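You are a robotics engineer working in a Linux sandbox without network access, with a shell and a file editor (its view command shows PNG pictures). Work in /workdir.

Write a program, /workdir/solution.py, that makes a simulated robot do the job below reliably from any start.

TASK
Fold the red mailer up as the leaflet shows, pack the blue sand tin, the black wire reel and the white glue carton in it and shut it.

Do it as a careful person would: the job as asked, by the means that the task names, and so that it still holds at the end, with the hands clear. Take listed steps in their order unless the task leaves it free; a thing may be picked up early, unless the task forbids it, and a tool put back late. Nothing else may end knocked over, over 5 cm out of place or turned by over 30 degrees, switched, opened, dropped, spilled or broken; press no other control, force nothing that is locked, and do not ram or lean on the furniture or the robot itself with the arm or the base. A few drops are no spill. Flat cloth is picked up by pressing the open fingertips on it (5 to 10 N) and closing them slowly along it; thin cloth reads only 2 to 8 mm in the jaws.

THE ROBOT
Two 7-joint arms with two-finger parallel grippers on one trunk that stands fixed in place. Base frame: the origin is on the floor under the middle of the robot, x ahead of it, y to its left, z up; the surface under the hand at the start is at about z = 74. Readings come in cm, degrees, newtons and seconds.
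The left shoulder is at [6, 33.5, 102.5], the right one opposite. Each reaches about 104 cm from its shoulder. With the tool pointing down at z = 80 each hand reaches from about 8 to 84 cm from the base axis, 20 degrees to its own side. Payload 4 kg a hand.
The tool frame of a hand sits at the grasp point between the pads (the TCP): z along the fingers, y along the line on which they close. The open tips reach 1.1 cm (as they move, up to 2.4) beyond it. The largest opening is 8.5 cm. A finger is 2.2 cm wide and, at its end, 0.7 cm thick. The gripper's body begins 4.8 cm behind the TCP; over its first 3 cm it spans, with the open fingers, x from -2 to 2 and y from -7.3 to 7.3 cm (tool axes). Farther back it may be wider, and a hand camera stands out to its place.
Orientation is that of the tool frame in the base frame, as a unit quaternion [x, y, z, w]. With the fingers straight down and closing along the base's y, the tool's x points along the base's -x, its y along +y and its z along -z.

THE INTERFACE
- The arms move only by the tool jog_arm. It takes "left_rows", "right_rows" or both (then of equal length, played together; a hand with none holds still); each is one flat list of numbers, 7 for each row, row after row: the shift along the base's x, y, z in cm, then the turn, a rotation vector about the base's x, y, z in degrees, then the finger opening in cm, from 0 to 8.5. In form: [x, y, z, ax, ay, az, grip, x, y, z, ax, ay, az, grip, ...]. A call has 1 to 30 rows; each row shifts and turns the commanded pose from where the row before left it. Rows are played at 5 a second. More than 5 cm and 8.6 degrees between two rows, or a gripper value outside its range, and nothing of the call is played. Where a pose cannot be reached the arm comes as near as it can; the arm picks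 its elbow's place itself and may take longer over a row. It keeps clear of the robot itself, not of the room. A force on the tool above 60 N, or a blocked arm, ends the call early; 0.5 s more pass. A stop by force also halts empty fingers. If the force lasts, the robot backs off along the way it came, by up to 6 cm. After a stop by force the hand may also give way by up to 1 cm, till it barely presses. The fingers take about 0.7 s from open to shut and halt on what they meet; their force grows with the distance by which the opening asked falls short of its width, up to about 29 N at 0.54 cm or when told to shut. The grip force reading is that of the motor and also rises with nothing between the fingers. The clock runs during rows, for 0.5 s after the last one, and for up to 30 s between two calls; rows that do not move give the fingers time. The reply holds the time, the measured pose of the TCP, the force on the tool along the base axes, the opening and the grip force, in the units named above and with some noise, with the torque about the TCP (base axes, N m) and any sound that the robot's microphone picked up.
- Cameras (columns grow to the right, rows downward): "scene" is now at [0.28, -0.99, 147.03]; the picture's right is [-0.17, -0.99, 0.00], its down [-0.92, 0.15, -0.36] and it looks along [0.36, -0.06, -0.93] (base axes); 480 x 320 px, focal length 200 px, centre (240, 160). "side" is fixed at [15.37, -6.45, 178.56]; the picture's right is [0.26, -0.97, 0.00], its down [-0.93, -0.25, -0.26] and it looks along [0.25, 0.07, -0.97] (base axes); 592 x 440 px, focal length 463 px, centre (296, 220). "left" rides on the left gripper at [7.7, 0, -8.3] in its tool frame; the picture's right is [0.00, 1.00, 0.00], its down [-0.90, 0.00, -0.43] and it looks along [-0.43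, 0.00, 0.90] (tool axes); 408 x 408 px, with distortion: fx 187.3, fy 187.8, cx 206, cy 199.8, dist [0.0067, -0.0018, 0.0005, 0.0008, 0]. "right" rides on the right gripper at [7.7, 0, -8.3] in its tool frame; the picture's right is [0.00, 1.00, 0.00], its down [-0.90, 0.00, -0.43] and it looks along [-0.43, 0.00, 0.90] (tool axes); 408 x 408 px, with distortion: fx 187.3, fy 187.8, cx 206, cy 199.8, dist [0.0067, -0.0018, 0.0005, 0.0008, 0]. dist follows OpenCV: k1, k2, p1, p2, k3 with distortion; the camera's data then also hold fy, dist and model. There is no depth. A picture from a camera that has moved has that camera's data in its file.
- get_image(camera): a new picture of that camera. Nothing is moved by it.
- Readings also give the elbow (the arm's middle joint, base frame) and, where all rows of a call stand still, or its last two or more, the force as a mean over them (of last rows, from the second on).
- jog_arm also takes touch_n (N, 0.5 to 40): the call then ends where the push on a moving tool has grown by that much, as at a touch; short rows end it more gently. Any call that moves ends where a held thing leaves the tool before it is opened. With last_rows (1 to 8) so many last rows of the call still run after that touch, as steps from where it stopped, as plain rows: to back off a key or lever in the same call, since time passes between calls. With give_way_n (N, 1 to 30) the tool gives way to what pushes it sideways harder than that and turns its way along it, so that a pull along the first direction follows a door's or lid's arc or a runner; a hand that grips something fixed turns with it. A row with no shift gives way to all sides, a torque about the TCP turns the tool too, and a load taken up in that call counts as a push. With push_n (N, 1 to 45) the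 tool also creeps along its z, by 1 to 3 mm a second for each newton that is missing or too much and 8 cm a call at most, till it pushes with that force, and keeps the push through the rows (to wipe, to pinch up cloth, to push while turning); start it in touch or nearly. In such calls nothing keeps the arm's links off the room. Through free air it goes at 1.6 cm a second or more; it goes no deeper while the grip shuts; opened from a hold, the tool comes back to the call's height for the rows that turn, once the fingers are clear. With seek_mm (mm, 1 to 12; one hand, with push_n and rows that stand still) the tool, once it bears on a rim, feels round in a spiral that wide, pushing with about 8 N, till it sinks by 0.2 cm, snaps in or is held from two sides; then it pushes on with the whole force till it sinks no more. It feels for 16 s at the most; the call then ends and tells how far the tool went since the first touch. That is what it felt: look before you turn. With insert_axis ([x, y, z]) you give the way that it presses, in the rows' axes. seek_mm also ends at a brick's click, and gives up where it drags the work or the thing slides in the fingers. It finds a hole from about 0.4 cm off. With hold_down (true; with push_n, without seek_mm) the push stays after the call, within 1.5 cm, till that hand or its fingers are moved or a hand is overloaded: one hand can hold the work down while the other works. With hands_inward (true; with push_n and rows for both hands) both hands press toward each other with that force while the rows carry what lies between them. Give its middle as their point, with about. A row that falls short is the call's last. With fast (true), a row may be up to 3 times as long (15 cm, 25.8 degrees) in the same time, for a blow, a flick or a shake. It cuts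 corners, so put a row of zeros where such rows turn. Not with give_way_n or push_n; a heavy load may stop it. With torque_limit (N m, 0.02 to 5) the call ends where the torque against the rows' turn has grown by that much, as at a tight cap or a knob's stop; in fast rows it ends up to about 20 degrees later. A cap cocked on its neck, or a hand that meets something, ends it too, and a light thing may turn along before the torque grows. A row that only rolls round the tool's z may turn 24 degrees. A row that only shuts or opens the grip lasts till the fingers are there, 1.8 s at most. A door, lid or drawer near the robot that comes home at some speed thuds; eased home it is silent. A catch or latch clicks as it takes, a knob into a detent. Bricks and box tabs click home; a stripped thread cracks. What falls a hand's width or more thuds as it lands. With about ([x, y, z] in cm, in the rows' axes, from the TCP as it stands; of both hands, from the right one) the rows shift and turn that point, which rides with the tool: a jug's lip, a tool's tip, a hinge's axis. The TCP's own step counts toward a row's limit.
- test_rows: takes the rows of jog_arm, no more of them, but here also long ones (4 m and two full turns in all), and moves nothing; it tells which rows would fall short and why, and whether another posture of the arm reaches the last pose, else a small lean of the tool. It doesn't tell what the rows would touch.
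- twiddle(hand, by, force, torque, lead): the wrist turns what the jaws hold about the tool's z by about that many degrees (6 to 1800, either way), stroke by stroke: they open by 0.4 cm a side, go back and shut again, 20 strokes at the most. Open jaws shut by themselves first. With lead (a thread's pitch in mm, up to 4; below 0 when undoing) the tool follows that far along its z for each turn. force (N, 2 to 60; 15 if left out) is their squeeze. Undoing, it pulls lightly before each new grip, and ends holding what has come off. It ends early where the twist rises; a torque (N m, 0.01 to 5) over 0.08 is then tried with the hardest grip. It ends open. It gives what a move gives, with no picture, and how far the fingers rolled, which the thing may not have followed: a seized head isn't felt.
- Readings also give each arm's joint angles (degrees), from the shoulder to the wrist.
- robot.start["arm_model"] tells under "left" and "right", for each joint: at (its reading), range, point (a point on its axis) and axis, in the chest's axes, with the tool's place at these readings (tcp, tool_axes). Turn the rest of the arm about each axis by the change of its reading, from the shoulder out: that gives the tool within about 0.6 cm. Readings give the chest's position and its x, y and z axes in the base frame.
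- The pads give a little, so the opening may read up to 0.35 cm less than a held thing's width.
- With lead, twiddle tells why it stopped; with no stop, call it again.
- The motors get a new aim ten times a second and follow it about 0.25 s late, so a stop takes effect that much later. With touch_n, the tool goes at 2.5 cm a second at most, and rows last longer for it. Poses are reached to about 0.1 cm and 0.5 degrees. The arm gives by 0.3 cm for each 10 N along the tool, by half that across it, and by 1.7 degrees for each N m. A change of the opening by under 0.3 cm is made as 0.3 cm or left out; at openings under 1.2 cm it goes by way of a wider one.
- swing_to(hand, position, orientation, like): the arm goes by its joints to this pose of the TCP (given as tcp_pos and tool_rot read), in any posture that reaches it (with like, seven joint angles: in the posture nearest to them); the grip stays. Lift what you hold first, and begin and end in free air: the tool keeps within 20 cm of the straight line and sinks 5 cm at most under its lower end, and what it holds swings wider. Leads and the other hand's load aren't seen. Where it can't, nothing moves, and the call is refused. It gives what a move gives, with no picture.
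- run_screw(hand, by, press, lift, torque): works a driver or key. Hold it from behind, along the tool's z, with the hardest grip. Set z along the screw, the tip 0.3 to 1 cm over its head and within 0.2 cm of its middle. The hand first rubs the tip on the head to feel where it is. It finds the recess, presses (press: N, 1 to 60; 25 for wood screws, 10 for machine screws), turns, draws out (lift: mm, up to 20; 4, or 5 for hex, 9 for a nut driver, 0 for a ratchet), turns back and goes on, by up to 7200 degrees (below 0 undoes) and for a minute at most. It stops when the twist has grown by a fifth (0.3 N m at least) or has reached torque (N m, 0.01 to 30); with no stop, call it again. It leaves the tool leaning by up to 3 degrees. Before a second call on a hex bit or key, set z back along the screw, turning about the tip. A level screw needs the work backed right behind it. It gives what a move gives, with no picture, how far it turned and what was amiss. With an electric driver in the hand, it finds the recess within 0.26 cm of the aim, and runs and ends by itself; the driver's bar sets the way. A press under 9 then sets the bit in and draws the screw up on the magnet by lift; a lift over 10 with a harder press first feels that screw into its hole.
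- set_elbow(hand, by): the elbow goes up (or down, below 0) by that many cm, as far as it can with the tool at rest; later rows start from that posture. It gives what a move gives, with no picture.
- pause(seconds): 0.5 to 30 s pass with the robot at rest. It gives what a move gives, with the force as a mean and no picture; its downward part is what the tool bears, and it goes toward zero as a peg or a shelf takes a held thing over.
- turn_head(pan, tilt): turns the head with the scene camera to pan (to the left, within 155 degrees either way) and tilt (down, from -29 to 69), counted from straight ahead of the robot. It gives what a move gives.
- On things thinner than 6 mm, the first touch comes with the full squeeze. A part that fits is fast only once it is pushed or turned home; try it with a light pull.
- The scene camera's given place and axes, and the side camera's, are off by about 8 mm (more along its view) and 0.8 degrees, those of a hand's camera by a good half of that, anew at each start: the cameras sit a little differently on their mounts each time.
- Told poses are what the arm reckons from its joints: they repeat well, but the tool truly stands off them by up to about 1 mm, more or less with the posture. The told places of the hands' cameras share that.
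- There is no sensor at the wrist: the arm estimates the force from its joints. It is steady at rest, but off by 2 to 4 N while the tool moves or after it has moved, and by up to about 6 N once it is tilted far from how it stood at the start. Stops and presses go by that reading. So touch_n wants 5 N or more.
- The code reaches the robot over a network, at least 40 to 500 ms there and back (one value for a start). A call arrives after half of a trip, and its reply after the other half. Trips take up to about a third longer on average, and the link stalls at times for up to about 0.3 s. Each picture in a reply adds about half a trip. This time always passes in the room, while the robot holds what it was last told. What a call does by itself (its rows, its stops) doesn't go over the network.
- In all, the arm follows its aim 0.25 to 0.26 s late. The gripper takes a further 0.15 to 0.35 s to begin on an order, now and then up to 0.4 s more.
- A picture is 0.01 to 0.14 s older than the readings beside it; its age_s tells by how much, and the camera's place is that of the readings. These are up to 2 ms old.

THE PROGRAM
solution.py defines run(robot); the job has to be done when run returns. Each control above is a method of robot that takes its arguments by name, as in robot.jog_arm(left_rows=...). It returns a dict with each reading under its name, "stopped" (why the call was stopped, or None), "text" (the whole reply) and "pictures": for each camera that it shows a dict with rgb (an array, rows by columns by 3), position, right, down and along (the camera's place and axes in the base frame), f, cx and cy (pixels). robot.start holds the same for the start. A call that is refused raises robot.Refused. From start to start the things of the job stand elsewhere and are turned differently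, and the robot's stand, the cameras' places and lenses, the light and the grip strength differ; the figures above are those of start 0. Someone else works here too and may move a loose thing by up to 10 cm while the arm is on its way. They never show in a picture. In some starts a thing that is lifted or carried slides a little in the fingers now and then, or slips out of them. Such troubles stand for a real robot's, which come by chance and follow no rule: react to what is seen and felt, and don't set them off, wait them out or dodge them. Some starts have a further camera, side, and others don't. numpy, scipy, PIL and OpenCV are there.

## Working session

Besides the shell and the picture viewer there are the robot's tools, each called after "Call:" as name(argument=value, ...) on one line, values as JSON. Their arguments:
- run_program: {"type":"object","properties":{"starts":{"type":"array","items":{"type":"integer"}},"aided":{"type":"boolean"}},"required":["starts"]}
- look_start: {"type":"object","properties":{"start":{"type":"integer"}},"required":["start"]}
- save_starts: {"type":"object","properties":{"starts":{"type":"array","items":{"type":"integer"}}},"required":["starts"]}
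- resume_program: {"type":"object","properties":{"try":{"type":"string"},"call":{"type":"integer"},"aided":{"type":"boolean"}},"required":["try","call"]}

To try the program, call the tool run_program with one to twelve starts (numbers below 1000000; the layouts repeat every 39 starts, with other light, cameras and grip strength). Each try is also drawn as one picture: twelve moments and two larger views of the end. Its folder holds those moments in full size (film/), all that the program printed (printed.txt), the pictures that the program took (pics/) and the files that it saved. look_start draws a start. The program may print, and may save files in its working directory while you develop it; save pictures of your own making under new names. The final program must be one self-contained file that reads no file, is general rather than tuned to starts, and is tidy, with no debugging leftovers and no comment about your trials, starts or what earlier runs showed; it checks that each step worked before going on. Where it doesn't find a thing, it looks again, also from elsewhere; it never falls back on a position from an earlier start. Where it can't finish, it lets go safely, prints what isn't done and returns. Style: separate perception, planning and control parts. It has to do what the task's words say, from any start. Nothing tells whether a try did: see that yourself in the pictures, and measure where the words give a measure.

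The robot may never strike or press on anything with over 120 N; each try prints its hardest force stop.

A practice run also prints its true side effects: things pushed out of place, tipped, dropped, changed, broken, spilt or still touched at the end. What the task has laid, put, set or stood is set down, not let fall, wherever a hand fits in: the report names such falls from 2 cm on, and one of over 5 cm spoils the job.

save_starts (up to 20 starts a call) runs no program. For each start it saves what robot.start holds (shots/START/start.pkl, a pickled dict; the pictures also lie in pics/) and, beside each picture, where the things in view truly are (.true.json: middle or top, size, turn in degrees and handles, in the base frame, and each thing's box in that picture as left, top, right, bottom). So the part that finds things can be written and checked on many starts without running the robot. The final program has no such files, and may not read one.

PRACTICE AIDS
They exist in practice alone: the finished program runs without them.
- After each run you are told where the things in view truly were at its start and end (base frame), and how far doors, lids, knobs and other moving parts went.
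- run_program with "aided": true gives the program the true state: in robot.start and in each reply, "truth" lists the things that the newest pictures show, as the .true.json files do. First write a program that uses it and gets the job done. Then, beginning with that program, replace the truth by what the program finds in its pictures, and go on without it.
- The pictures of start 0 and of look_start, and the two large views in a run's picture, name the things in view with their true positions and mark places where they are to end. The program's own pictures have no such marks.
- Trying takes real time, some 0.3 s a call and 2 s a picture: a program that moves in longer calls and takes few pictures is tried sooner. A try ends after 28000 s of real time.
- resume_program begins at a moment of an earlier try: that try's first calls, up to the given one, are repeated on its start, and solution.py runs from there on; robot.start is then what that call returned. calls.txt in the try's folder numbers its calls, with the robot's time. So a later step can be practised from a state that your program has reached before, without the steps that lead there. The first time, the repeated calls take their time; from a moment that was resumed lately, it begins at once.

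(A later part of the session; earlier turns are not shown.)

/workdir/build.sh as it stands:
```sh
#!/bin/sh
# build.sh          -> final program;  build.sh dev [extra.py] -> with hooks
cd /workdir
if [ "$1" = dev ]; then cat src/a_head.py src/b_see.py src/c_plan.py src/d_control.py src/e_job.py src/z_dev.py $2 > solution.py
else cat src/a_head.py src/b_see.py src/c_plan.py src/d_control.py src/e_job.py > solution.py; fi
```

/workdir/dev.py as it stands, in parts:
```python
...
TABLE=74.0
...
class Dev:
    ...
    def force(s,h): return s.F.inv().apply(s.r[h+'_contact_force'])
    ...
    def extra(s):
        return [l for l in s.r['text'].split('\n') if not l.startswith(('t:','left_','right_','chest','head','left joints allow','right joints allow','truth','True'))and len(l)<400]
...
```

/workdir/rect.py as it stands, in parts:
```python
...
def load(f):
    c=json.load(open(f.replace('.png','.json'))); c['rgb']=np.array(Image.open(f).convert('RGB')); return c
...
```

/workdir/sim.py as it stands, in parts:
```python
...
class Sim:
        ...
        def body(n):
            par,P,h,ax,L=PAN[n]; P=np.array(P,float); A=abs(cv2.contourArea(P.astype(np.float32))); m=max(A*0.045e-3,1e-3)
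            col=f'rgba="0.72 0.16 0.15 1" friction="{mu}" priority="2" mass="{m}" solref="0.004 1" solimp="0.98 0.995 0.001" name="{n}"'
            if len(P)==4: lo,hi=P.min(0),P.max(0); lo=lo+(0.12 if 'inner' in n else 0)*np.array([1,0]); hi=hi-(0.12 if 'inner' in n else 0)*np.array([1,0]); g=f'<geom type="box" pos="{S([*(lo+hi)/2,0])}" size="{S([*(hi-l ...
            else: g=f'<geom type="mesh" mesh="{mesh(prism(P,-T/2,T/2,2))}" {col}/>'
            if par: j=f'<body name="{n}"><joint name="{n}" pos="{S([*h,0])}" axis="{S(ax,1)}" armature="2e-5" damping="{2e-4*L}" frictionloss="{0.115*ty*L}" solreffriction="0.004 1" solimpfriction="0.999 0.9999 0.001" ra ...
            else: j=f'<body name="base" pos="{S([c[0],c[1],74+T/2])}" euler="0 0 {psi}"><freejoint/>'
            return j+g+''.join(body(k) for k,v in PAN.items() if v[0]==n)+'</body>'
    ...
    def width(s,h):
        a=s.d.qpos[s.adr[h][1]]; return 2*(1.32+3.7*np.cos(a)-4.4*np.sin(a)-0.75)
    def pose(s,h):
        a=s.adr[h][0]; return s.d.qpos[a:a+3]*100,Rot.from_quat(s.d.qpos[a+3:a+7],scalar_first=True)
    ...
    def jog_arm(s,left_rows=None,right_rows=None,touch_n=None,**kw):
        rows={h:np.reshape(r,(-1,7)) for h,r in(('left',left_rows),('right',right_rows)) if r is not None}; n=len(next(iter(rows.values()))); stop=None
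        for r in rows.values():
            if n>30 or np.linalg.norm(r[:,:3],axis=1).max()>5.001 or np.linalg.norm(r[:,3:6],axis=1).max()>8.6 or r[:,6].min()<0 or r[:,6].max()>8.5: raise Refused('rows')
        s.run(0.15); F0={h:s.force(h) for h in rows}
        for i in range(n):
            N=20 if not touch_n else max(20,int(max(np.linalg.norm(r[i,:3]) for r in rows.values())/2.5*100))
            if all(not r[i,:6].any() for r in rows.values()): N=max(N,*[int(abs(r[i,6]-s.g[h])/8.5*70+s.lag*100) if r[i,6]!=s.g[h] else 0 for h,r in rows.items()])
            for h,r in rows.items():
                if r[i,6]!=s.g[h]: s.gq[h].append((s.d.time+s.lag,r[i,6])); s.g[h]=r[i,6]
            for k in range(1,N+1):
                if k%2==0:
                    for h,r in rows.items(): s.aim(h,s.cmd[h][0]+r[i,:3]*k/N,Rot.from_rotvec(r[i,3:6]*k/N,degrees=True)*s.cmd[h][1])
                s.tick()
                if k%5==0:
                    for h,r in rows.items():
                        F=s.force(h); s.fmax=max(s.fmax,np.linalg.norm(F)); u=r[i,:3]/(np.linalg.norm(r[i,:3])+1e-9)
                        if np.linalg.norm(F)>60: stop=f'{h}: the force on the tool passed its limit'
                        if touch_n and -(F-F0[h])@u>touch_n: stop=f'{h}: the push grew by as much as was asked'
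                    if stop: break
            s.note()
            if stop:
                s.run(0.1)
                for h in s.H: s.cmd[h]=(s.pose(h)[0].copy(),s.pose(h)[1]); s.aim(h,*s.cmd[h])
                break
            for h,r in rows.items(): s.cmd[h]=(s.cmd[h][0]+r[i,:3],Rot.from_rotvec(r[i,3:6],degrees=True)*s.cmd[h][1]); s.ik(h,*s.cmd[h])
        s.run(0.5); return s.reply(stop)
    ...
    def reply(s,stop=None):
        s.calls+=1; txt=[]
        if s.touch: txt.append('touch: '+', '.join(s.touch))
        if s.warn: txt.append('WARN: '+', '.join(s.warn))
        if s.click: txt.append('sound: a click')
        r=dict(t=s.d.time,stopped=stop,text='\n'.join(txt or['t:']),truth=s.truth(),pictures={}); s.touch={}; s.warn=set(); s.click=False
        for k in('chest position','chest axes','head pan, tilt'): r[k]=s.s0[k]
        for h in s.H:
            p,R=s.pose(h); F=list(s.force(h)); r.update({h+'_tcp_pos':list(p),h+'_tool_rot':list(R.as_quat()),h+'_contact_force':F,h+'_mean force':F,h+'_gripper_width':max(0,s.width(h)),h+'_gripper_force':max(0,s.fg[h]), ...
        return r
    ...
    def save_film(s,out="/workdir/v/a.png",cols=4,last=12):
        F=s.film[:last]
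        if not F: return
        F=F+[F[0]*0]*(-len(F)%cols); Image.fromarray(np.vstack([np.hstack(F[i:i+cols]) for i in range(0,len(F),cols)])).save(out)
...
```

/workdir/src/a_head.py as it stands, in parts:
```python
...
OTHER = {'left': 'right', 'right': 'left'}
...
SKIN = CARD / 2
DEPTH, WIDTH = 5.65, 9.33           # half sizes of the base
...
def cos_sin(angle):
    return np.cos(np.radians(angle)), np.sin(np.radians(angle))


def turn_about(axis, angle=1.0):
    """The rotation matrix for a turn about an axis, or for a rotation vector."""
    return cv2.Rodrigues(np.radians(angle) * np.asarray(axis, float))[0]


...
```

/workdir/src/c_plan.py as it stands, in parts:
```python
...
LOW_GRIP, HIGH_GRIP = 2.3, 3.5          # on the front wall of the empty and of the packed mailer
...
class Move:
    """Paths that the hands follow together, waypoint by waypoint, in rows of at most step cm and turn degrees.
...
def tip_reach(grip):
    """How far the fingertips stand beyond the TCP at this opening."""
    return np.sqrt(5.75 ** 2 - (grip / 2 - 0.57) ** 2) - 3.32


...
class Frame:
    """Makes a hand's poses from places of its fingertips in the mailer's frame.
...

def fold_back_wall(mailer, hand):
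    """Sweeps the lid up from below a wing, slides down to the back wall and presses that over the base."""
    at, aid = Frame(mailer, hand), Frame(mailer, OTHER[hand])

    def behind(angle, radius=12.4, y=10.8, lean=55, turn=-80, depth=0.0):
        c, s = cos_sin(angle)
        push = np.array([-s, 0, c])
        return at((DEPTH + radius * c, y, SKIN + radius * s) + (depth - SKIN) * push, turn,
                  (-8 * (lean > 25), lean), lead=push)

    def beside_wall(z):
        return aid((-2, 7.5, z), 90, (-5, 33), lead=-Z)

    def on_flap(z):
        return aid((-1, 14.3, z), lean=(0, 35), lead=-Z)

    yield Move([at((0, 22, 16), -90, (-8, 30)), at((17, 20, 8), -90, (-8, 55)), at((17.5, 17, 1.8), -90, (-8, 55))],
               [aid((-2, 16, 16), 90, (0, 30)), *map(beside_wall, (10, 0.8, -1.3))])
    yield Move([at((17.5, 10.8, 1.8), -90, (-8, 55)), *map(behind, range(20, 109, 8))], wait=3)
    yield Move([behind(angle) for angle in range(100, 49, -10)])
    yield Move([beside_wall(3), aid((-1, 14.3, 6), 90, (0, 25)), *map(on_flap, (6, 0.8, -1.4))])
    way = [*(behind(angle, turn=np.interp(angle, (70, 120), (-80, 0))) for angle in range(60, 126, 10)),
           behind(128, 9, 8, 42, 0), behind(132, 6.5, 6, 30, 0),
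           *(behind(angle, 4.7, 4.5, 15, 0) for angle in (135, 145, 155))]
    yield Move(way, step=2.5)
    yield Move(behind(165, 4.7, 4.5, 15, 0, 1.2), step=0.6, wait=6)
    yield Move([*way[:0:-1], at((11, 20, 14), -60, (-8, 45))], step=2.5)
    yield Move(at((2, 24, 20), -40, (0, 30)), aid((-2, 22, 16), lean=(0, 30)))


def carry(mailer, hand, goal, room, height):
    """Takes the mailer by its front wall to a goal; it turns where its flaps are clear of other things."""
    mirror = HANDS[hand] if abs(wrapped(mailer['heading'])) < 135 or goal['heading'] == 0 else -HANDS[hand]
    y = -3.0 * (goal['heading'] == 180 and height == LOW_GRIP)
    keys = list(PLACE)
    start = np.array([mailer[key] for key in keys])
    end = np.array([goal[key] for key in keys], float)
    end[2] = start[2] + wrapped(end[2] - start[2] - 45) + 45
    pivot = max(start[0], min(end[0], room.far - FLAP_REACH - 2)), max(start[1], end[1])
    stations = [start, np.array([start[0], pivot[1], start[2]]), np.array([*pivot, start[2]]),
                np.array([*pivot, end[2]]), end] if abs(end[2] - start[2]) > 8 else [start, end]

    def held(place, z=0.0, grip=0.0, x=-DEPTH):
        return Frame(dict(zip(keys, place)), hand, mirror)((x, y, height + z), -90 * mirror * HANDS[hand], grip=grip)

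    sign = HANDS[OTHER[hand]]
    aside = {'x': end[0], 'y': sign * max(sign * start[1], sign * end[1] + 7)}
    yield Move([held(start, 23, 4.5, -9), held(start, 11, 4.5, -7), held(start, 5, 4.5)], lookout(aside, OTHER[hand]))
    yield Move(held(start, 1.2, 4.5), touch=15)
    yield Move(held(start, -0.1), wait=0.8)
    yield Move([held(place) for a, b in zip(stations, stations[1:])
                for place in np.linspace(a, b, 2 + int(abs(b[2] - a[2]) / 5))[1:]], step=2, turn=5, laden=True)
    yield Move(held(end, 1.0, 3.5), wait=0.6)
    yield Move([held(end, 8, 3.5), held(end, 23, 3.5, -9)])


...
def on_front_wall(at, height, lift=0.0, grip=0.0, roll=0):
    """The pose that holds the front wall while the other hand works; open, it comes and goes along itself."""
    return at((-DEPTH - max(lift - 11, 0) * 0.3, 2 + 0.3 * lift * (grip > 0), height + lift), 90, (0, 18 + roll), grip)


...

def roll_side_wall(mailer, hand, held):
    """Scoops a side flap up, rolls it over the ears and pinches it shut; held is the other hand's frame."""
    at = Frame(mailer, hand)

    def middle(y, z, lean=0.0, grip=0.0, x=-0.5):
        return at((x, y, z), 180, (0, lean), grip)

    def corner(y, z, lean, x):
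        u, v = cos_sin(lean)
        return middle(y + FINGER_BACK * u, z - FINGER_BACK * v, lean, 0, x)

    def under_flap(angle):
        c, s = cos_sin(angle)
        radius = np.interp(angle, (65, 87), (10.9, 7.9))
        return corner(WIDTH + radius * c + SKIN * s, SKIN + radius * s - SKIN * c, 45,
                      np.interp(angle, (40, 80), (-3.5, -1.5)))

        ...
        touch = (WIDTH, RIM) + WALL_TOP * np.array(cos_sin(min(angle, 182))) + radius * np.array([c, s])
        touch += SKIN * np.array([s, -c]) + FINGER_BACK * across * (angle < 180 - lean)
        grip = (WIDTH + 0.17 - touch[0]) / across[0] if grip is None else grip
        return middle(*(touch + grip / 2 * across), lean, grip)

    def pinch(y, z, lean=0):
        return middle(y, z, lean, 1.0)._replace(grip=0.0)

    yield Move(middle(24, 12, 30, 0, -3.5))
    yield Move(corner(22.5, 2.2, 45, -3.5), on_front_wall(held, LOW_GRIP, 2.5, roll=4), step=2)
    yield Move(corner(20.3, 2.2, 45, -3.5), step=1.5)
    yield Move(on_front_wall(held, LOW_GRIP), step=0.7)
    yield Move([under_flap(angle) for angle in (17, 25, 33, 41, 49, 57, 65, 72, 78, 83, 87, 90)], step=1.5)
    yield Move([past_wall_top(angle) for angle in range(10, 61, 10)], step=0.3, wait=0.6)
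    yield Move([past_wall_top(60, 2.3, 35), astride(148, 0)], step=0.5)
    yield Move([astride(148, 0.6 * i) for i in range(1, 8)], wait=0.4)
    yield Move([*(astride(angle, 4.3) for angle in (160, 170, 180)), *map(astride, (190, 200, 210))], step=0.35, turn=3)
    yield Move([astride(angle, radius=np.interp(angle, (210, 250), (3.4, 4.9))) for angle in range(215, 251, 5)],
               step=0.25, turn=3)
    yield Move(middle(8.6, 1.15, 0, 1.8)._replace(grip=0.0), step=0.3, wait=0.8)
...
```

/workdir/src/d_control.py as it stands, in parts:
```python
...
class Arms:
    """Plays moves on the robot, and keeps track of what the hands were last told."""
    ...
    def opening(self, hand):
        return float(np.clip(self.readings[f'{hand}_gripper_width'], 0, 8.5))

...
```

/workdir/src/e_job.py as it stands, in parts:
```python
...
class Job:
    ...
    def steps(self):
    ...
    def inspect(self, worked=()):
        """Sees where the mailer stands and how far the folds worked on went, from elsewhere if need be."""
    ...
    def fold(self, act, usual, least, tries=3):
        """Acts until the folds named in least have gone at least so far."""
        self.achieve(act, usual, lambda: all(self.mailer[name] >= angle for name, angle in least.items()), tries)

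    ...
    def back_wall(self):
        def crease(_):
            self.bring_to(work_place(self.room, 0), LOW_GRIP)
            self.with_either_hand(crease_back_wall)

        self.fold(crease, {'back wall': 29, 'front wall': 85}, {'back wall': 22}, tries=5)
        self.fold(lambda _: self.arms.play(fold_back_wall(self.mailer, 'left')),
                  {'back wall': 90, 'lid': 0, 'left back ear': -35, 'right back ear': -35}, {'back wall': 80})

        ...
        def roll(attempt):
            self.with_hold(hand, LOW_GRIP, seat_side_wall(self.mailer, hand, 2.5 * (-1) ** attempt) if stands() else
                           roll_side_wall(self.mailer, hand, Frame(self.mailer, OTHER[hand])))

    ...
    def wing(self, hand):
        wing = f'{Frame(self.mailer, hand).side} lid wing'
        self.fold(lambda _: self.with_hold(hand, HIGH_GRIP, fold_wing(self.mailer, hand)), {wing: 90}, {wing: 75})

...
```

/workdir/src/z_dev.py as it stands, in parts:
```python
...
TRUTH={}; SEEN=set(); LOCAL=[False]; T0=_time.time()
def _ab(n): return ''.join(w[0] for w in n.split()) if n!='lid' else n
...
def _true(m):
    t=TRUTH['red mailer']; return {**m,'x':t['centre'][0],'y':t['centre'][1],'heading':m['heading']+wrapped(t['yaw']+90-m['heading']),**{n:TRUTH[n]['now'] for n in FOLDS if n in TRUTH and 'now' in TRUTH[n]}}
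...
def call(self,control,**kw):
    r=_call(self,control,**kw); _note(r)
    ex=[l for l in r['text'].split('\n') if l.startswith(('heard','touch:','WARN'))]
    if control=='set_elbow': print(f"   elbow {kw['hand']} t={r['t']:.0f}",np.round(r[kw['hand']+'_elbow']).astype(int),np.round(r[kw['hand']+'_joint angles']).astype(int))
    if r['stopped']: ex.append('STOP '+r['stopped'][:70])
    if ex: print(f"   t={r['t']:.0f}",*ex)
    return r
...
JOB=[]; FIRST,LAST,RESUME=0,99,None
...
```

```bash
cd /workdir && cat >> src/z_dev.py <<'EOF'
VERBOSE=[0]; NOISE=[0.0]; _seen={}; _rng=np.random.default_rng(0)
def fm(v,n): return '('+','.join(f'{x+0.0:.{n}f}' for x in np.round(v,n)+0.0)+')'
_play=Arms.play
def play(self,moves):
    for i,mv in enumerate(moves):
        try: _play(self,[mv])
        finally:
          if VERBOSE[0]:
            m=JOB[0].mailer; F=turn_about(Z,m['heading']); o=np.array([m['x'],m['y'],TABLE]); out=f"    {i} t={self.readings['t']:.0f}"
            for p in mv.paths:
                h=p[0].hand; q=self.pose(h); w=self.opening(h); out+=f" {h[0].upper()}{fm((q.place+q.axes[:,2]*tip_reach(w)-o)@F,1)}F{fm(self.readings[h+'_contact_force']@F,0)}"+(f'g{w:.2f}' if abs(w-p[-1].grip)>0.12 else '')
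            if 'red mailer' in TRUTH:
                t=_true(m); b=np.r_[((np.array([t['x'],t['y'],TABLE])-o)@F)[:2],t['heading']-m['heading']]
                if abs(b-_seen.get('b',0)).max()>0.15: out+=' box'+fm(b,1); _seen['b']=b
                for n in FOLDS:
                    if abs(t[n]-_seen.get(n,0))>2.5: out+=f' {_ab(n)}={t[n]:.0f}'; _seen[n]=t[n]
            print(out)
Arms.play=play
_tm=track_mailer
def track_mailer(views,mailer,worked):
    m,q=_tm(views,mailer,worked)
    if LOCAL[0] and NOISE[0]:
        m={**m,'x':m['x']+NOISE[0]*_rng.uniform(-1,1),'y':m['y']+NOISE[0]*_rng.uniform(-1,1),'heading':m['heading']+NOISE[0]*4*_rng.uniform(-1,1)}
    return m,q
EOF
cat > loc.py <<'EOF'
"""loc.py START FIRST LAST [v] [noise=..] [seed=..] [film=t0,dt,az,el,dist] : run steps in the replica, with snapshots at step starts."""
import sys,pickle,os,time,copy,numpy as np,mujoco
from sim import Sim
no,first,last=map(int,sys.argv[1:4]); O=dict(a.split('=') if '=' in a else (a,1) for a in sys.argv[4:])
G={'__name__':'sol'}; exec(''.join(open(f'src/{n}.py').read() for n in('a_head','b_see','c_plan','d_control','e_job','z_dev')),G)
G['VERBOSE'][0]='v' in O; G['NOISE'][0]=float(O.get('noise',0)); G['_rng']=np.random.default_rng(int(O.get('seed',0))); G['LOCAL'][0]=True
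sim=Sim(no,**{k:float(O[k]) for k in('mu','ty','keep') if k in O}); t0=time.time(); G['_note'](sim.start); job=G['Job'](sim); G['JOB'].append(job)
KEYS=('rest','D','cmd','g','ga','q','gq','fg')
def save(i):
    os.makedirs('/tmp/snap',exist_ok=True)
    pickle.dump((sim.d,sim.m.qpos_spring.copy(),{k:getattr(sim,k) for k in KEYS},job.mailer,job.room and tuple(job.room),{h:tuple(p) for h,p in job.arms.aims.items()}),open(f'/tmp/snap/{no}_{i}.pkl','wb'))
if first:
    d,sp,K,job.mailer,room,aims=pickle.load(open(f'/tmp/snap/{no}_{first}.pkl','rb')); sim.d=d; sim.m.qpos_spring[:]=sp; sim.__dict__.update(K)
    job.room=G['Room'](*room); job.arms.aims={h:G['Pose'](*p) for h,p in aims.items()}; job.arms.call('pause',seconds=0.5); job.inspect(); job.arms.clicks=0
    for k in('x','y','heading'): job.mailer[k]+=float(O.get(k,0))
if 'film' in O: a=[float(x) for x in O['film'].split(',')]; sim.every=[a[0],a[1]]; sim.view=a[2:] or None
try:
    for i,(what,step) in list(enumerate(job.steps()))[first:last+1]:
        print(f'[{i}] {what} t={sim.d.time:.0f}'); step()
        if 'nosave' not in O and not G['NOISE'][0]: save(i+1)
except G['Trouble'] as e: print('STOPPED',e)
sim.save_film(); print('real',round(time.time()-t0),'sim',round(sim.d.time),'fmax',round(sim.fmax))
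EOF
sed -i "s/txt.append('sound: a click')/txt.append('heard: click, click')/; s/the push grew by as much as was asked/the force changed by as much as was asked/; s/s.cmd\[h\]=(s.pose(h)\[0\].copy(),s.pose(h)\[1\]); s.aim(h,\*s.cmd\[h\])/s.cmd[h]=(s.pose(h)[0].copy(),s.pose(h)[1]); s.aim(h,*s.cmd[h])/" sim.py
sed -i "s/^            if stop:$/            if stop:\n                stop=f'stopped in row {i+1} ({stop})'/" sim.py
export OMP_NUM_THREADS=1; python3 loc.py 38 0 1 >/dev/null; python3 loc.py 38 2 2 v | cut -c1-200 | tail -22;  python3 loc.py 38 3 4 >/dev/null; python3 loc.py 38 5 5 v | cut -c1-200 | head -28
```

```text
    6 t=95 L(-5.6,3.0,2.7)F(1,0,7)g0.26 box(0.1,0.1,0.0) fw=90 bw=28
    7 t=97 L(-5.6,3.0,3.5)F(0,0,0)
    8 t=98 L(-5.6,5.0,13.0)F(0,0,0)
    0 t=101 L(0.0,17.2,28.6)F(0,0,0) R(0.0,-17.2,28.6)F(0,0,0)
 see2 t=101 (49.0,12.0,0) q=1.00 fw=88 bw=27
   elbow left t=105 [ 40  49 122] [-24  63   2  68 -56  79 138]
    0 t=107 L(17.5,17.0,1.8)F(0,0,0) R(-1.7,-6.6,0.9)F(0,0,23)
   t=113 touch: left prong~left lid wing, right driver~right lid wing
    1 t=113 L(2.8,10.4,12.9)F(2,1,1) box(-0.3,0.0,2.0) bw=99 lid=7 llw=8 rlw=-4
   t=115 touch: left prong~left lid wing
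    2 t=115 L(14.1,11.5,8.6)F(0,0,0) bw=54 lid=1 llw=1 rlw=-1
   t=120 touch: left prong~left lid wing
    3 t=120 R(-1.0,-13.8,0.5)F(0,0,23) box(-0.6,-0.2,2.0)
   t=124 touch: left prong~left lid wing
    4 t=124 L(2.8,3.9,2.9)F(4,0,8) box(-0.8,-0.2,3.0) bw=139
    5 t=133 L(2.6,4.0,2.2)F(10,1,25) box(-1.0,-0.2,4.0) bw=148 lbe=-10 rbe=-10
   t=138 touch: left prong~left lid wing
    6 t=138 L(11.0,20.0,14.0)F(0,0,0) box(-1.3,-0.2,5.0) bw=86 lbe=-1 rbe=-1
    7 t=140 L(2.0,24.0,20.0)F(0,0,0) R(-2.0,-22.0,16.0)F(0,0,0)
    0 t=142 L(0.0,17.2,28.6)F(0,0,0) R(0.0,-17.2,28.6)F(0,0,0)
 see2 t=142 (47.7,11.8,5) q=1.00 bw=85 lid=1 lbe=-1 rbe=-1
real 7 sim 142 fmax 29
    0 t=270 L(0.0,-17.2,28.6)F(0,0,0) R(0.0,17.2,28.6)F(0,0,0) fw=86 bw=81 lfe=82 lbe=83 rfe=84 rbe=84
 see2 t=270 (49.2,12.0,180) q=1.00 fw=86 bw=81 lfe=82 lbe=83 rfe=84 rbe=84
[5] roll a side wall with the left hand t=270
    0 t=274 R(-5.7,3.5,7.3)F(0,0,0)
    1 t=277 R(-5.7,2.4,3.5)F(0,0,0)
    2 t=278 R(-5.7,2.0,2.4)F(0,0,1)g0.26 fw=90
    0 t=280 L(-3.5,-24.0,12.0)F(0,0,0)
    1 t=282 L(-3.5,-22.9,1.8)F(0,0,0) R(-5.7,2.0,4.8)F(0,0,0)g0.26 box(0.0,-0.2,0.0) fw=83
    2 t=283 L(-3.5,-20.8,1.8)F(0,0,0)
   t=284 touch: left prong~right inner wall
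    3 t=284 R(-5.6,2.0,2.4)F(0,0,2)g0.26 box(0.0,0.0,0.0) fw=90 bw=78 row=8 rwt=4 riw=4
    4 t=288 L(-1.5,-10.0,7.7)F(0,-2,1) rfe=89 rbe=88 row=86
    5 t=292 L(-1.5,-8.2,7.1)F(0,-5,6) box(0.0,0.3,0.0) rbe=95 row=91 rwt=34 riw=8
    6 t=294 L(-0.5,-6.7,8.2)F(-1,-3,2) box(0.0,0.3,1.0) rwt=43
    7 t=296 L(-0.5,-8.6,7.5)F(0,-2,2) box(0.0,0.2,0.0)
    8 t=300 L(-0.5,-7.5,3.9)F(0,0,4) bw=82 rbe=89 row=87 rwt=56 riw=67
    9 t=304 L(-0.5,-8.1,1.3)F(0,1,2) box(0.0,0.0,0.0) bw=84 riw=104
    10 t=305 L(-0.5,-8.8,1.2)F(1,-4,2)g0.82 box(0.0,0.3,0.0) bw=87 row=90 riw=123
    11 t=307 L(-0.5,-9.0,1.2)F(1,-2,1)g0.80 box(0.0,0.1,0.0) rwt=52 riw=128
    12 t=309 L(-0.5,-8.9,1.4)F(0,2,0) riw=114
    13 t=310 L(-0.5,-9.0,8.0)F(0,0,0) rbe=85 row=50 rwt=28 riw=71
    14 t=311 L(0.0,-8.5,7.1)F(0,0,1) rfe=86 row=45 rwt=32 riw=81
    15 t=314 L(0.0,-8.5,6.2)F(0,0,16) bw=90 rbe=89 riw=89
    16 t=316 L(-2.0,-20.0,18.0)F(0,0,0) bw=85 rbe=85 rwt=28 riw=71
    0 t=317 R(-5.7,2.4,3.5)F(0,0,0) box(-0.1,0.3,0.0) fw=86 bw=82
    1 t=319 R(-8.9,8.6,24.3)F(0,0,0)
    0 t=322 L(0.0,-17.2,28.6)F(0,0,0) R(0.0,17.2,28.6)F(0,0,0)
 see2 t=322 (49.3,11.7,180) q=1.00 fw=86 row=44 rwt=28 riw=71
```

```bash
cd /workdir
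python3 - <<'EOF'
p=open('/workdir/src/c_plan.py').read()
a=p.index('def fold_back_wall('); b=p.index('def carry(')
p=p[:a]+'''def behind_lid(at, angle, radius=12.4, y=10.8, lean=55, turn=-80, depth=0.0):
    """The pose that pushes the lid and back wall, raised by this angle, from behind; at first by a wing."""
    c, s = cos_sin(angle)
    push = np.array([-s, 0, c])
    return at((DEPTH + radius * c, y, SKIN + radius * s) + (depth - SKIN) * push, turn, (-8 * (lean > 25), lean),
              lead=push)


def raise_back_wall(mailer, hand):
    """Holds the base down, and sweeps the lid up from below a wing."""
    at, aid = Frame(mailer, hand), Frame(mailer, OTHER[hand])

    def beside_wall(z):
        return aid((-2, 7.5, z), 90, (-5, 33), lead=-Z)

    yield Move([at((0, 22, 16), -90, (-8, 30)), at((17, 20, 8), -90, (-8, 55)), at((17.5, 17, 1.8), -90, (-8, 55))],
               [aid((-2, 16, 16), 90, (0, 30)), *map(beside_wall, (10, 0.8, -1.3))])
    yield Move([at((17.5, 10.8, 1.8), -90, (-8, 55)), *(behind_lid(at, angle) for angle in range(20, 109, 8))], wait=2)
    yield Move([*(behind_lid(at, angle) for angle in range(100, 39, -10)), behind_lid(at, 40, y=20)])
    yield Move([behind_lid(at, 45, y=22), at((2, 24, 20), -60, (0, 35))], [beside_wall(3), beside_wall(12)])


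def fold_back_wall(mailer, hand):
    """Holds a side flap down, slides down behind the lid, and presses the back wall over the base."""
    at, aid = Frame(mailer, hand), Frame(mailer, OTHER[hand])

    def on_flap(z):
        return aid((-1, 18, z), 90, (0, 20), 7.0)

    way = [*(behind_lid(at, angle, turn=np.interp(angle, (70, 120), (-80, 0))) for angle in range(40, 126, 10)),
           behind_lid(at, 128, 9, 8, 42, 0), behind_lid(at, 132, 6.5, 6, 30, 0),
           *(behind_lid(at, angle, 4.7, 4.5, 15, 0) for angle in (135, 145, 155))]
    yield Move([at((2, 24, 20), -60, (0, 35)), behind_lid(at, 35, y=21), behind_lid(at, 35)],
               [on_flap(z) for z in (12, 1.2, -0.5)])
    yield Move(way, step=2.5)
    yield Move(behind_lid(at, 165, 4.7, 4.5, 15, 0, 1.2), step=0.6, wait=8)
    yield Move([*way[:2:-1], at((13, 20, 14), -60, (-8, 45))], step=2.5)
    yield Move(at((2, 24, 20), -40, (0, 30)), on_flap(12))


'''+p[b:]
p=p.replace('''        return corner(WIDTH + radius * c + SKIN * s, SKIN + radius * s - SKIN * c, 45,
                      np.interp(angle, (40, 80), (-3.5, -1.5)))''','''        return corner(WIDTH + radius * c + SKIN * s, SKIN + radius * s - SKIN * c,
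                      np.interp(angle, (15, 33), (36, 45)), np.interp(angle, (40, 80), (-3.5, -1.5)))''')
p=p.replace('''    yield Move(middle(24, 12, 30, 0, -3.5))
    yield Move(corner(22.5, 2.2, 45, -3.5), on_front_wall(held, LOW_GRIP, 2.5, roll=4), step=2)
    yield Move(corner(20.3, 2.2, 45, -3.5), step=1.5)
''','''    yield from right_back_wall(at)
    yield Move(middle(24, 12, 30, 0, -3.5))
    yield Move(corner(22.5, 2.2, 36, -3.5), on_front_wall(held, LOW_GRIP, 2.5, roll=4), step=2)
    yield Move(corner(20.3, 2.2, 36, -3.5), step=1.5)
''')
p=p.replace('''def roll_side_wall(''','''def right_back_wall(at):
    """Nudges the back wall upright by a wing; while it leans out, its ears stand in the way of the side walls."""
    def behind_wing(x, y):
        return at((x, y, 12.5), 150, (0, 55), lead=-X)

    yield Move([behind_wing(10, 20), behind_wing(10, 11.5)], step=3)
    yield Move(behind_wing(4.4, 11.5), step=1, wait=1)
    yield Move([behind_wing(7, 11.5), behind_wing(7, 19)], step=2)


def roll_side_wall(''')
open('/workdir/src/c_plan.py','w').write(p)
e=open('/workdir/src/e_job.py').read()
e=e.replace('''        self.fold(lambda _: self.arms.play(fold_back_wall(self.mailer, 'left')),
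                  {'back wall': 90, 'lid': 0, 'left back ear': -35, 'right back ear': -35}, {'back wall': 80})''','''        self.fold(lambda _: self.arms.play(raise_back_wall(self.mailer, 'left')), {'back wall': 55}, {'back wall': 45})
        self.fold(lambda _: self.arms.play(fold_back_wall(self.mailer, 'left')),
                  {'back wall': 92, 'left back ear': -35, 'right back ear': -35}, {'back wall': 87})''')
open('/workdir/src/e_job.py','w').write(e)
EOF
export OMP_NUM_THREADS=1; python3 loc.py 38 2 2 v | cut -c1-200 | tail -24;  python3 loc.py 38 3 4 |cut -c1-150; python3 loc.py 38 5 5 v | cut -c1-200 | head -32
```

```text
    1 t=130 L(2.5,3.9,2.4)F(0,0,0) bw=36
    2 t=140 L(1.9,3.9,0.5)F(0,0,0)
    3 t=146 L(13.0,20.0,14.0)F(0,0,0) fw=87
    4 t=147 L(2.0,24.0,20.0)F(0,0,0) R(-1.0,-18.0,12.0)F(0,0,0)
    0 t=150 L(0.6,17.2,28.6)F(0,0,0) R(-0.6,-17.2,28.6)F(0,0,0)
 see2 t=150 (48.6,12.1,2) q=1.00 bw=37 lbe=-0 rbe=-0
    0 t=155 L(16.3,11.5,6.2)F(0,0,0) R(-1.0,-18.0,0.7)F(0,0,17) bw=42
   t=160 touch: left prong~left lid wing
    1 t=160 L(2.5,3.9,2.4)F(0,0,0) bw=36
    2 t=170 L(1.9,3.9,0.5)F(0,0,0) lfe=-44 rfe=-44
    3 t=176 L(13.0,20.0,14.0)F(0,0,0)
    4 t=177 L(2.0,24.0,20.0)F(0,0,0) R(-1.0,-18.0,12.0)F(0,0,0)
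    0 t=180 L(0.6,17.2,28.6)F(0,0,0) R(-0.6,-17.2,28.6)F(0,0,0)
 see2 t=180 (48.5,12.0,2) q=1.00 bw=37 lbe=-0 rbe=-0
    0 t=185 L(16.3,11.5,6.2)F(0,0,0) R(-1.0,-18.0,0.6)F(0,0,17) bw=42
   t=190 touch: left prong~left lid wing
    1 t=190 L(2.5,3.9,2.4)F(0,0,0) box(-0.1,0.0,1.0) bw=36
    2 t=201 L(1.9,3.9,0.5)F(0,0,0)
    3 t=206 L(13.0,20.0,14.0)F(0,0,0)
    4 t=207 L(2.0,24.0,20.0)F(0,0,0) R(-1.0,-18.0,12.0)F(0,0,0)
    0 t=211 L(0.6,17.2,28.6)F(0,0,0) R(-0.6,-17.2,28.6)F(0,0,0)
 see2 t=211 (48.4,12.0,3) q=1.00 bw=37 lbe=-0 rbe=-0
STOPPED it did not work in 3 tries
real 12 sim 211 fmax 24
 see2 t=143 (47.7,11.8,5) q=1.00 fw=87 bw=85 lfe=-45 rfe=-45
[3] fold the ears in with the right hand t=143
 see2 t=166 (49.0,12.0,180) q=1.00 bw=73
   t=185 touch: right prong~left back ear
   t=202 touch: right prong~left front ear, right knuckle~left front ear
   t=205 touch: right knuckle~left front ear
 see2 t=218 (49.1,12.3,180) q=1.00 bw=81 lfe=84 lbe=84
[4] fold the ears in with the left hand t=218
   t=237 touch: left prong~right back ear
   t=253 touch: left prong~right front ear, left knuckle~right front ear
   t=257 touch: left knuckle~right front ear
 see2 t=269 (49.2,12.0,180) q=1.00 rfe=84 rbe=84
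real 9 sim 269 fmax 8
    0 t=270 L(0.0,-17.2,28.6)F(0,0,0) R(0.0,17.2,28.6)F(0,0,0) fw=86 bw=81 lfe=82 lbe=83 rfe=84 rbe=84
 see2 t=270 (49.2,12.0,180) q=1.00 fw=86 bw=81 lfe=82 lbe=83 rfe=84 rbe=84
[5] roll a side wall with the left hand t=270
    0 t=274 R(-5.7,3.5,7.3)F(0,0,0)
    1 t=277 R(-5.7,2.4,3.5)F(0,0,0)
    2 t=278 R(-5.7,2.0,2.4)F(0,0,1)g0.26 fw=90
    0 t=281 L(11.3,-11.5,12.5)F(0,0,0)
   t=284 touch: left prong~right lid wing
    1 t=284 L(5.7,-11.5,12.5)F(1,0,0) bw=92
    2 t=286 L(8.3,-19.0,12.5)F(0,0,0) bw=86
    3 t=287 L(-3.5,-24.0,12.0)F(0,0,0)
    4 t=289 L(-3.5,-23.0,1.8)F(0,0,0) R(-5.7,2.0,4.8)F(0,0,0)g0.26 box(0.0,-0.2,0.0) fw=83
   t=290 touch: left prong~right inner wall
    5 t=290 L(-3.5,-20.9,1.8)F(0,-1,0)
   t=292 touch: left prong~right inner wall
    6 t=292 R(-5.6,2.1,2.4)F(0,1,1)g0.26 box(0.0,0.0,0.0) fw=90 bw=83 row=8 rwt=5 riw=4
    7 t=296 L(-1.5,-10.0,7.7)F(0,-2,1) rfe=89 rbe=89 row=86
    8 t=299 L(-1.5,-8.2,7.1)F(0,-5,6) box(0.0,0.3,0.0) rbe=93 row=91 rwt=34 riw=8
    9 t=301 L(-0.5,-6.7,8.2)F(-1,-3,2) box(0.0,0.3,1.0) rwt=43
    10 t=304 L(-0.5,-8.6,7.5)F(0,-2,2) box(0.0,0.2,0.0)
    11 t=307 L(-0.5,-7.5,3.9)F(0,1,4) bw=86 row=88 rwt=76 riw=45
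    12 t=311 L(-0.5,-8.1,1.3)F(0,1,2) box(0.0,0.0,0.0) rbe=89 riw=83
   t=313 heard: click, click
    13 t=313 L(-0.5,-8.8,1.2)F(0,-2,0)g0.91 box(0.0,0.3,0.0) bw=89 rwt=88 riw=92
    14 t=315 L(-0.5,-9.0,1.2)F(0,1,0)g0.91 box(0.0,0.1,0.0)
    15 t=316 L(-0.5,-9.0,1.4)F(0,0,0)
    16 t=317 L(-0.5,-9.0,8.0)F(0,0,0)
    17 t=318 L(0.0,-8.5,7.0)F(0,0,0)
    18 t=321 L(0.0,-8.5,6.1)F(0,0,14) rwt=92 riw=88
    19 t=323 L(-2.0,-20.0,18.0)F(0,0,0)
    0 t=324 R(-5.7,2.4,3.5)F(0,0,0) box(0.0,0.4,0.0)
    1 t=326 R(-8.9,8.6,24.3)F(0,0,0)
```

```bash
cd /workdir && export OMP_NUM_THREADS=1; python3 loc.py 38 2 2 v film=122,0.8,300,20,45 | cut -c1-200 | sed -n 22,42p
```

```text
    0 t=101 L(0.0,17.2,28.6)F(0,0,0) R(0.0,-17.2,28.6)F(0,0,0)
 see2 t=101 (49.0,12.0,0) q=1.00 fw=88 bw=27
   elbow left t=105 [ 40  49 122] [-24  63   2  68 -56  79 138]
    0 t=107 L(17.5,17.0,1.8)F(0,0,0) R(-1.7,-6.6,0.9)F(0,0,23)
   t=112 touch: left prong~left lid wing, right driver~right lid wing
    1 t=112 L(2.8,10.4,12.9)F(2,1,1) box(-0.3,0.0,2.0) bw=99 lid=7 llw=8 rlw=-5
   t=115 touch: left prong~left lid wing
    2 t=115 L(15.6,20.7,7.1)F(0,0,0) bw=48 lid=0 llw=1 rlw=-1
    3 t=117 L(2.0,24.0,20.0)F(0,0,0) R(-1.7,-6.6,12.6)F(0,0,0)
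    0 t=120 L(0.0,17.2,28.6)F(0,0,0) R(0.0,-17.2,28.6)F(0,0,0)
 see2 t=120 (48.7,12.0,2) q=1.00 bw=48
    0 t=125 L(16.3,11.5,6.2)F(0,0,0) R(-1.0,-18.0,0.7)F(0,0,17) box(0.0,0.0,0.0)
   t=130 touch: left prong~left lid wing
    1 t=130 L(2.5,3.9,2.4)F(0,0,0) bw=36
    2 t=140 L(1.9,3.9,0.5)F(0,0,0)
    3 t=146 L(13.0,20.0,14.0)F(0,0,0) fw=87
    4 t=147 L(2.0,24.0,20.0)F(0,0,0) R(-1.0,-18.0,12.0)F(0,0,0)
    0 t=150 L(0.6,17.2,28.6)F(0,0,0) R(-0.6,-17.2,28.6)F(0,0,0)
 see2 t=150 (48.6,12.1,2) q=1.00 bw=37 lbe=-0 rbe=-0
    0 t=155 L(16.3,11.5,6.2)F(0,0,0) R(-1.0,-18.0,0.7)F(0,0,17) bw=42
   t=160 touch: left prong~left lid wing
```

View /workdir/v/a.png

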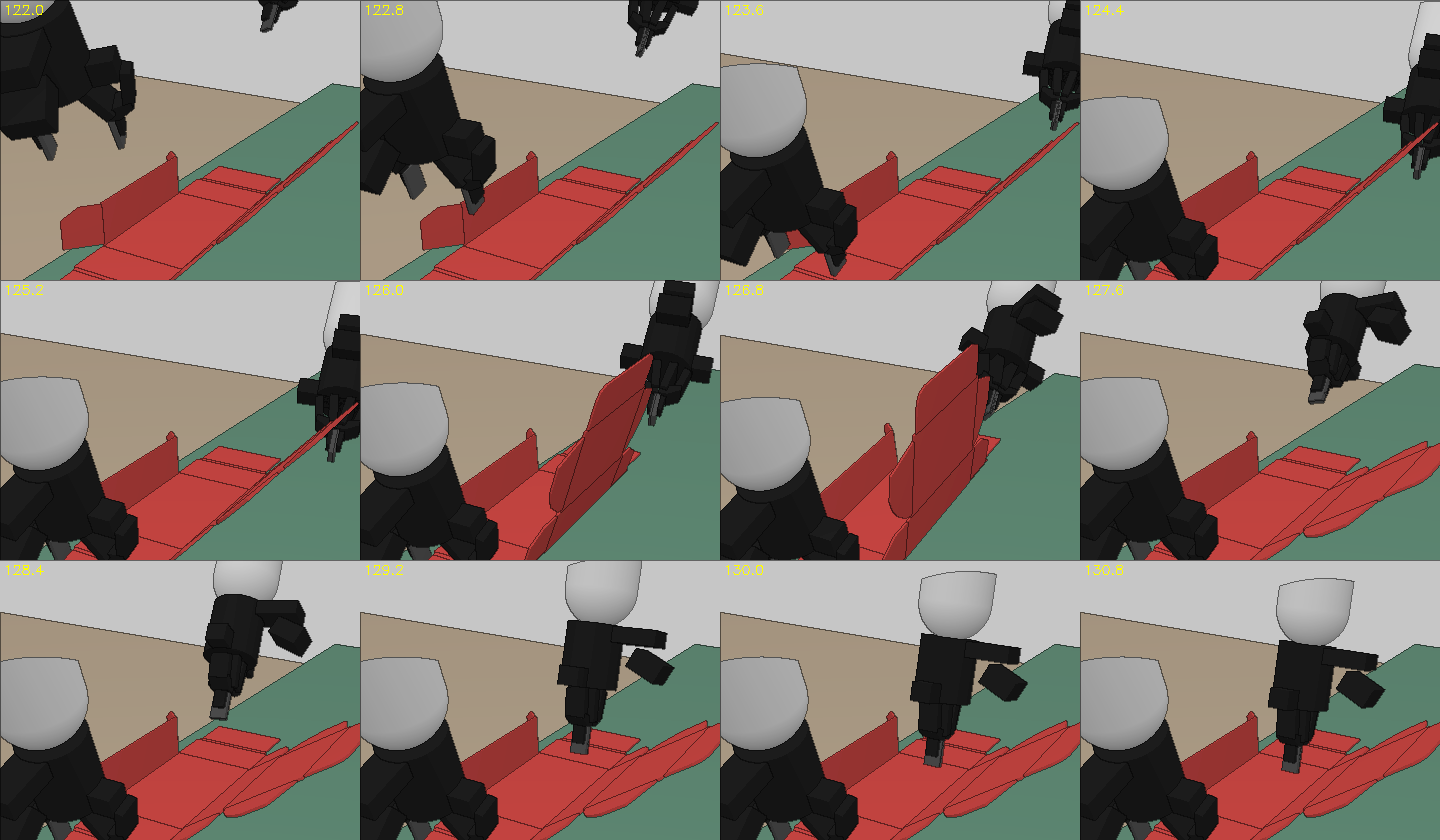

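```bash
cd /workdir && export OMP_NUM_THREADS=1; python3 loc.py 38 2 2 film=125.4,0.18,20,30,42 >/dev/null
```

```text
(no output)
```

View /workdir/v/a.png

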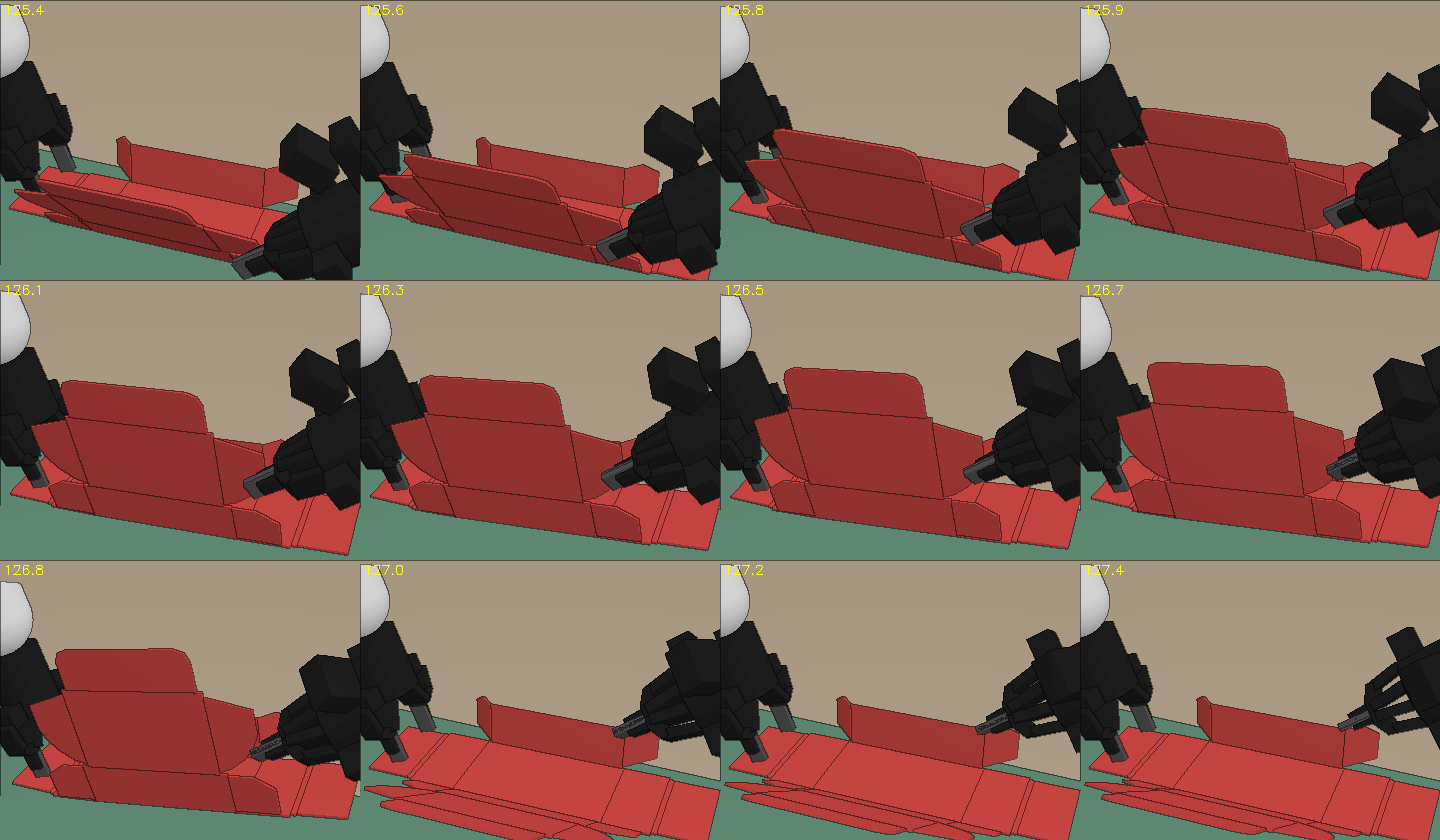

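```bash
cd /workdir && cat > /tmp/q.py <<'EOF'
exec(''.join(open(f'src/{n}.py').read() for n in('a_head','b_see','c_plan')))
at=Frame(dict(x=0,y=0,heading=0),'left')
for a in range(40,126,10):
    p=behind_lid(at,a,turn=np.interp(a,(70,120),(-80,0))); t=p.place+p.axes[:,2]*tip_reach(0)-TABLE*Z
    c,s=cos_sin(a); n=np.array([-s,0,c]); e=np.array([c,0,s])
    print(a,np.round(t,1),'r',round((t-[DEPTH,0,SKIN])@e,1),'x.n %.2f y.n %.2f z.n %.2f'%tuple(n@p.axes))
EOF
python3 /tmp/q.py
```

```text
40 [15.6 11.5  7.1] r 12.1 x.n 0.52 y.n 0.68 z.n -0.52
50 [14.1 11.5  8.6] r 11.9 x.n 0.40 y.n 0.79 z.n -0.47
60 [12.4 11.5  9.9] r 11.8 x.n 0.26 y.n 0.88 z.n -0.40
70 [10.5 11.4 11.1] r 11.9 x.n 0.12 y.n 0.94 z.n -0.33
80 [ 9.  10.5 13. ] r 13.2 x.n -0.29 y.n 0.93 z.n -0.24
90 [ 7.  10.7 13. ] r 12.8 x.n -0.66 y.n 0.74 z.n -0.14
100 [ 4.9 10.9 12.5] r 12.3 x.n -0.91 y.n 0.40 z.n -0.04
110 [ 2.6 10.7 12.2] r 12.4 x.n -1.00 y.n -0.01 z.n 0.06
120 [ 0.7 10.6 11.5] r 12.4 x.n -0.90 y.n -0.41 z.n 0.16
```

```bash
cd /workdir && python3 - <<'EOF'
s=open('loc.py').read()
s=s.replace("try:\n    for i,(what","""if 'trace' in O:
    ta,tb,dt=map(float,O['trace'].split(',')); _t=sim.tick; nxt=[ta]
    def tick():
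        _t()
        if nxt[0]<=sim.d.time<=tb:
            nxt[0]+=dt; B=sim.d.body('base'); M=B.xmat.reshape(3,3); out=f'{sim.d.time:.1f}'
            for h in sim.H: p,R=sim.pose(h); out+=f" {G['fm']((p+R.apply([0,0,G['tip_reach'](max(0,sim.width(h)))])-B.xpos*100)@M+[0,0,.14],1)}F{G['fm'](sim.force(h)@M,0)}"
            print(out,*[f"{G['_ab'](n)}={np.degrees(sim.d.qpos[a]):.0f}" for n,a in zip(sim.names,sim.Q) if G['_ab'](n) in O.get('folds','').split(',')])
    sim.tick=tick
try:
    for i,(what""")
open('loc.py','w').write(s)
EOF
export OMP_NUM_THREADS=1; python3 loc.py 38 2 2 trace=125.2,127.4,0.15 folds=bw,lid,llw,rlw | grep "^12"
```

```text
125.2 (16.0,11.5,6.5)F(0,0,0) (-1.0,-18.1,0.6)F(0,0,17) bw=47 lid=0 llw=1 rlw=-0
125.4 (15.5,11.5,7.1)F(0,0,0) (-1.0,-18.1,0.6)F(0,0,17) bw=47 lid=0 llw=1 rlw=-0
125.5 (14.5,11.6,8.0)F(0,0,0) (-1.0,-18.0,0.7)F(0,0,17) bw=53 lid=0 llw=2 rlw=-0
125.7 (13.3,11.7,8.8)F(1,0,0) (-1.0,-18.0,0.8)F(0,0,17) bw=59 lid=1 llw=2 rlw=-0
125.8 (11.9,11.7,9.5)F(1,0,0) (-1.0,-18.0,0.8)F(0,1,17) bw=65 lid=1 llw=2 rlw=-0
126.0 (10.7,11.7,10.0)F(1,0,0) (-1.0,-18.0,0.9)F(0,1,17) bw=70 lid=2 llw=3 rlw=-0
126.1 (10.0,11.7,10.1)F(1,0,0) (-1.0,-18.0,1.0)F(0,1,17) bw=73 lid=2 llw=3 rlw=-0
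126.3 (9.5,11.7,10.2)F(1,0,0) (-1.0,-18.0,1.1)F(0,2,17) bw=74 lid=2 llw=4 rlw=-0
126.4 (8.9,11.8,10.3)F(1,0,0) (-1.0,-18.0,1.2)F(0,2,17) bw=78 lid=2 llw=4 rlw=-0
126.6 (8.2,11.8,10.3)F(1,0,0) (-1.0,-18.0,1.2)F(0,2,17) bw=81 lid=3 llw=5 rlw=-0
126.7 (7.5,12.1,9.8)F(1,1,0) (-1.0,-18.0,1.2)F(0,2,17) bw=82 lid=3 llw=5 rlw=-0
126.9 (6.7,12.5,8.4)F(2,1,0) (-1.0,-17.9,1.3)F(0,3,17) bw=80 lid=2 llw=3 rlw=-0
127.0 (5.9,10.7,12.7)F(0,0,0) (-1.0,-18.1,0.6)F(0,0,17) bw=34 lid=-1 llw=0 rlw=-0
127.2 (5.1,10.8,12.5)F(0,0,0) (-1.0,-18.1,0.6)F(0,0,17) bw=35 lid=-1 llw=0 rlw=-0
127.3 (4.2,10.7,12.4)F(0,0,0) (-1.0,-18.1,0.6)F(0,0,17) bw=35 lid=-1 llw=0 rlw=-0
```

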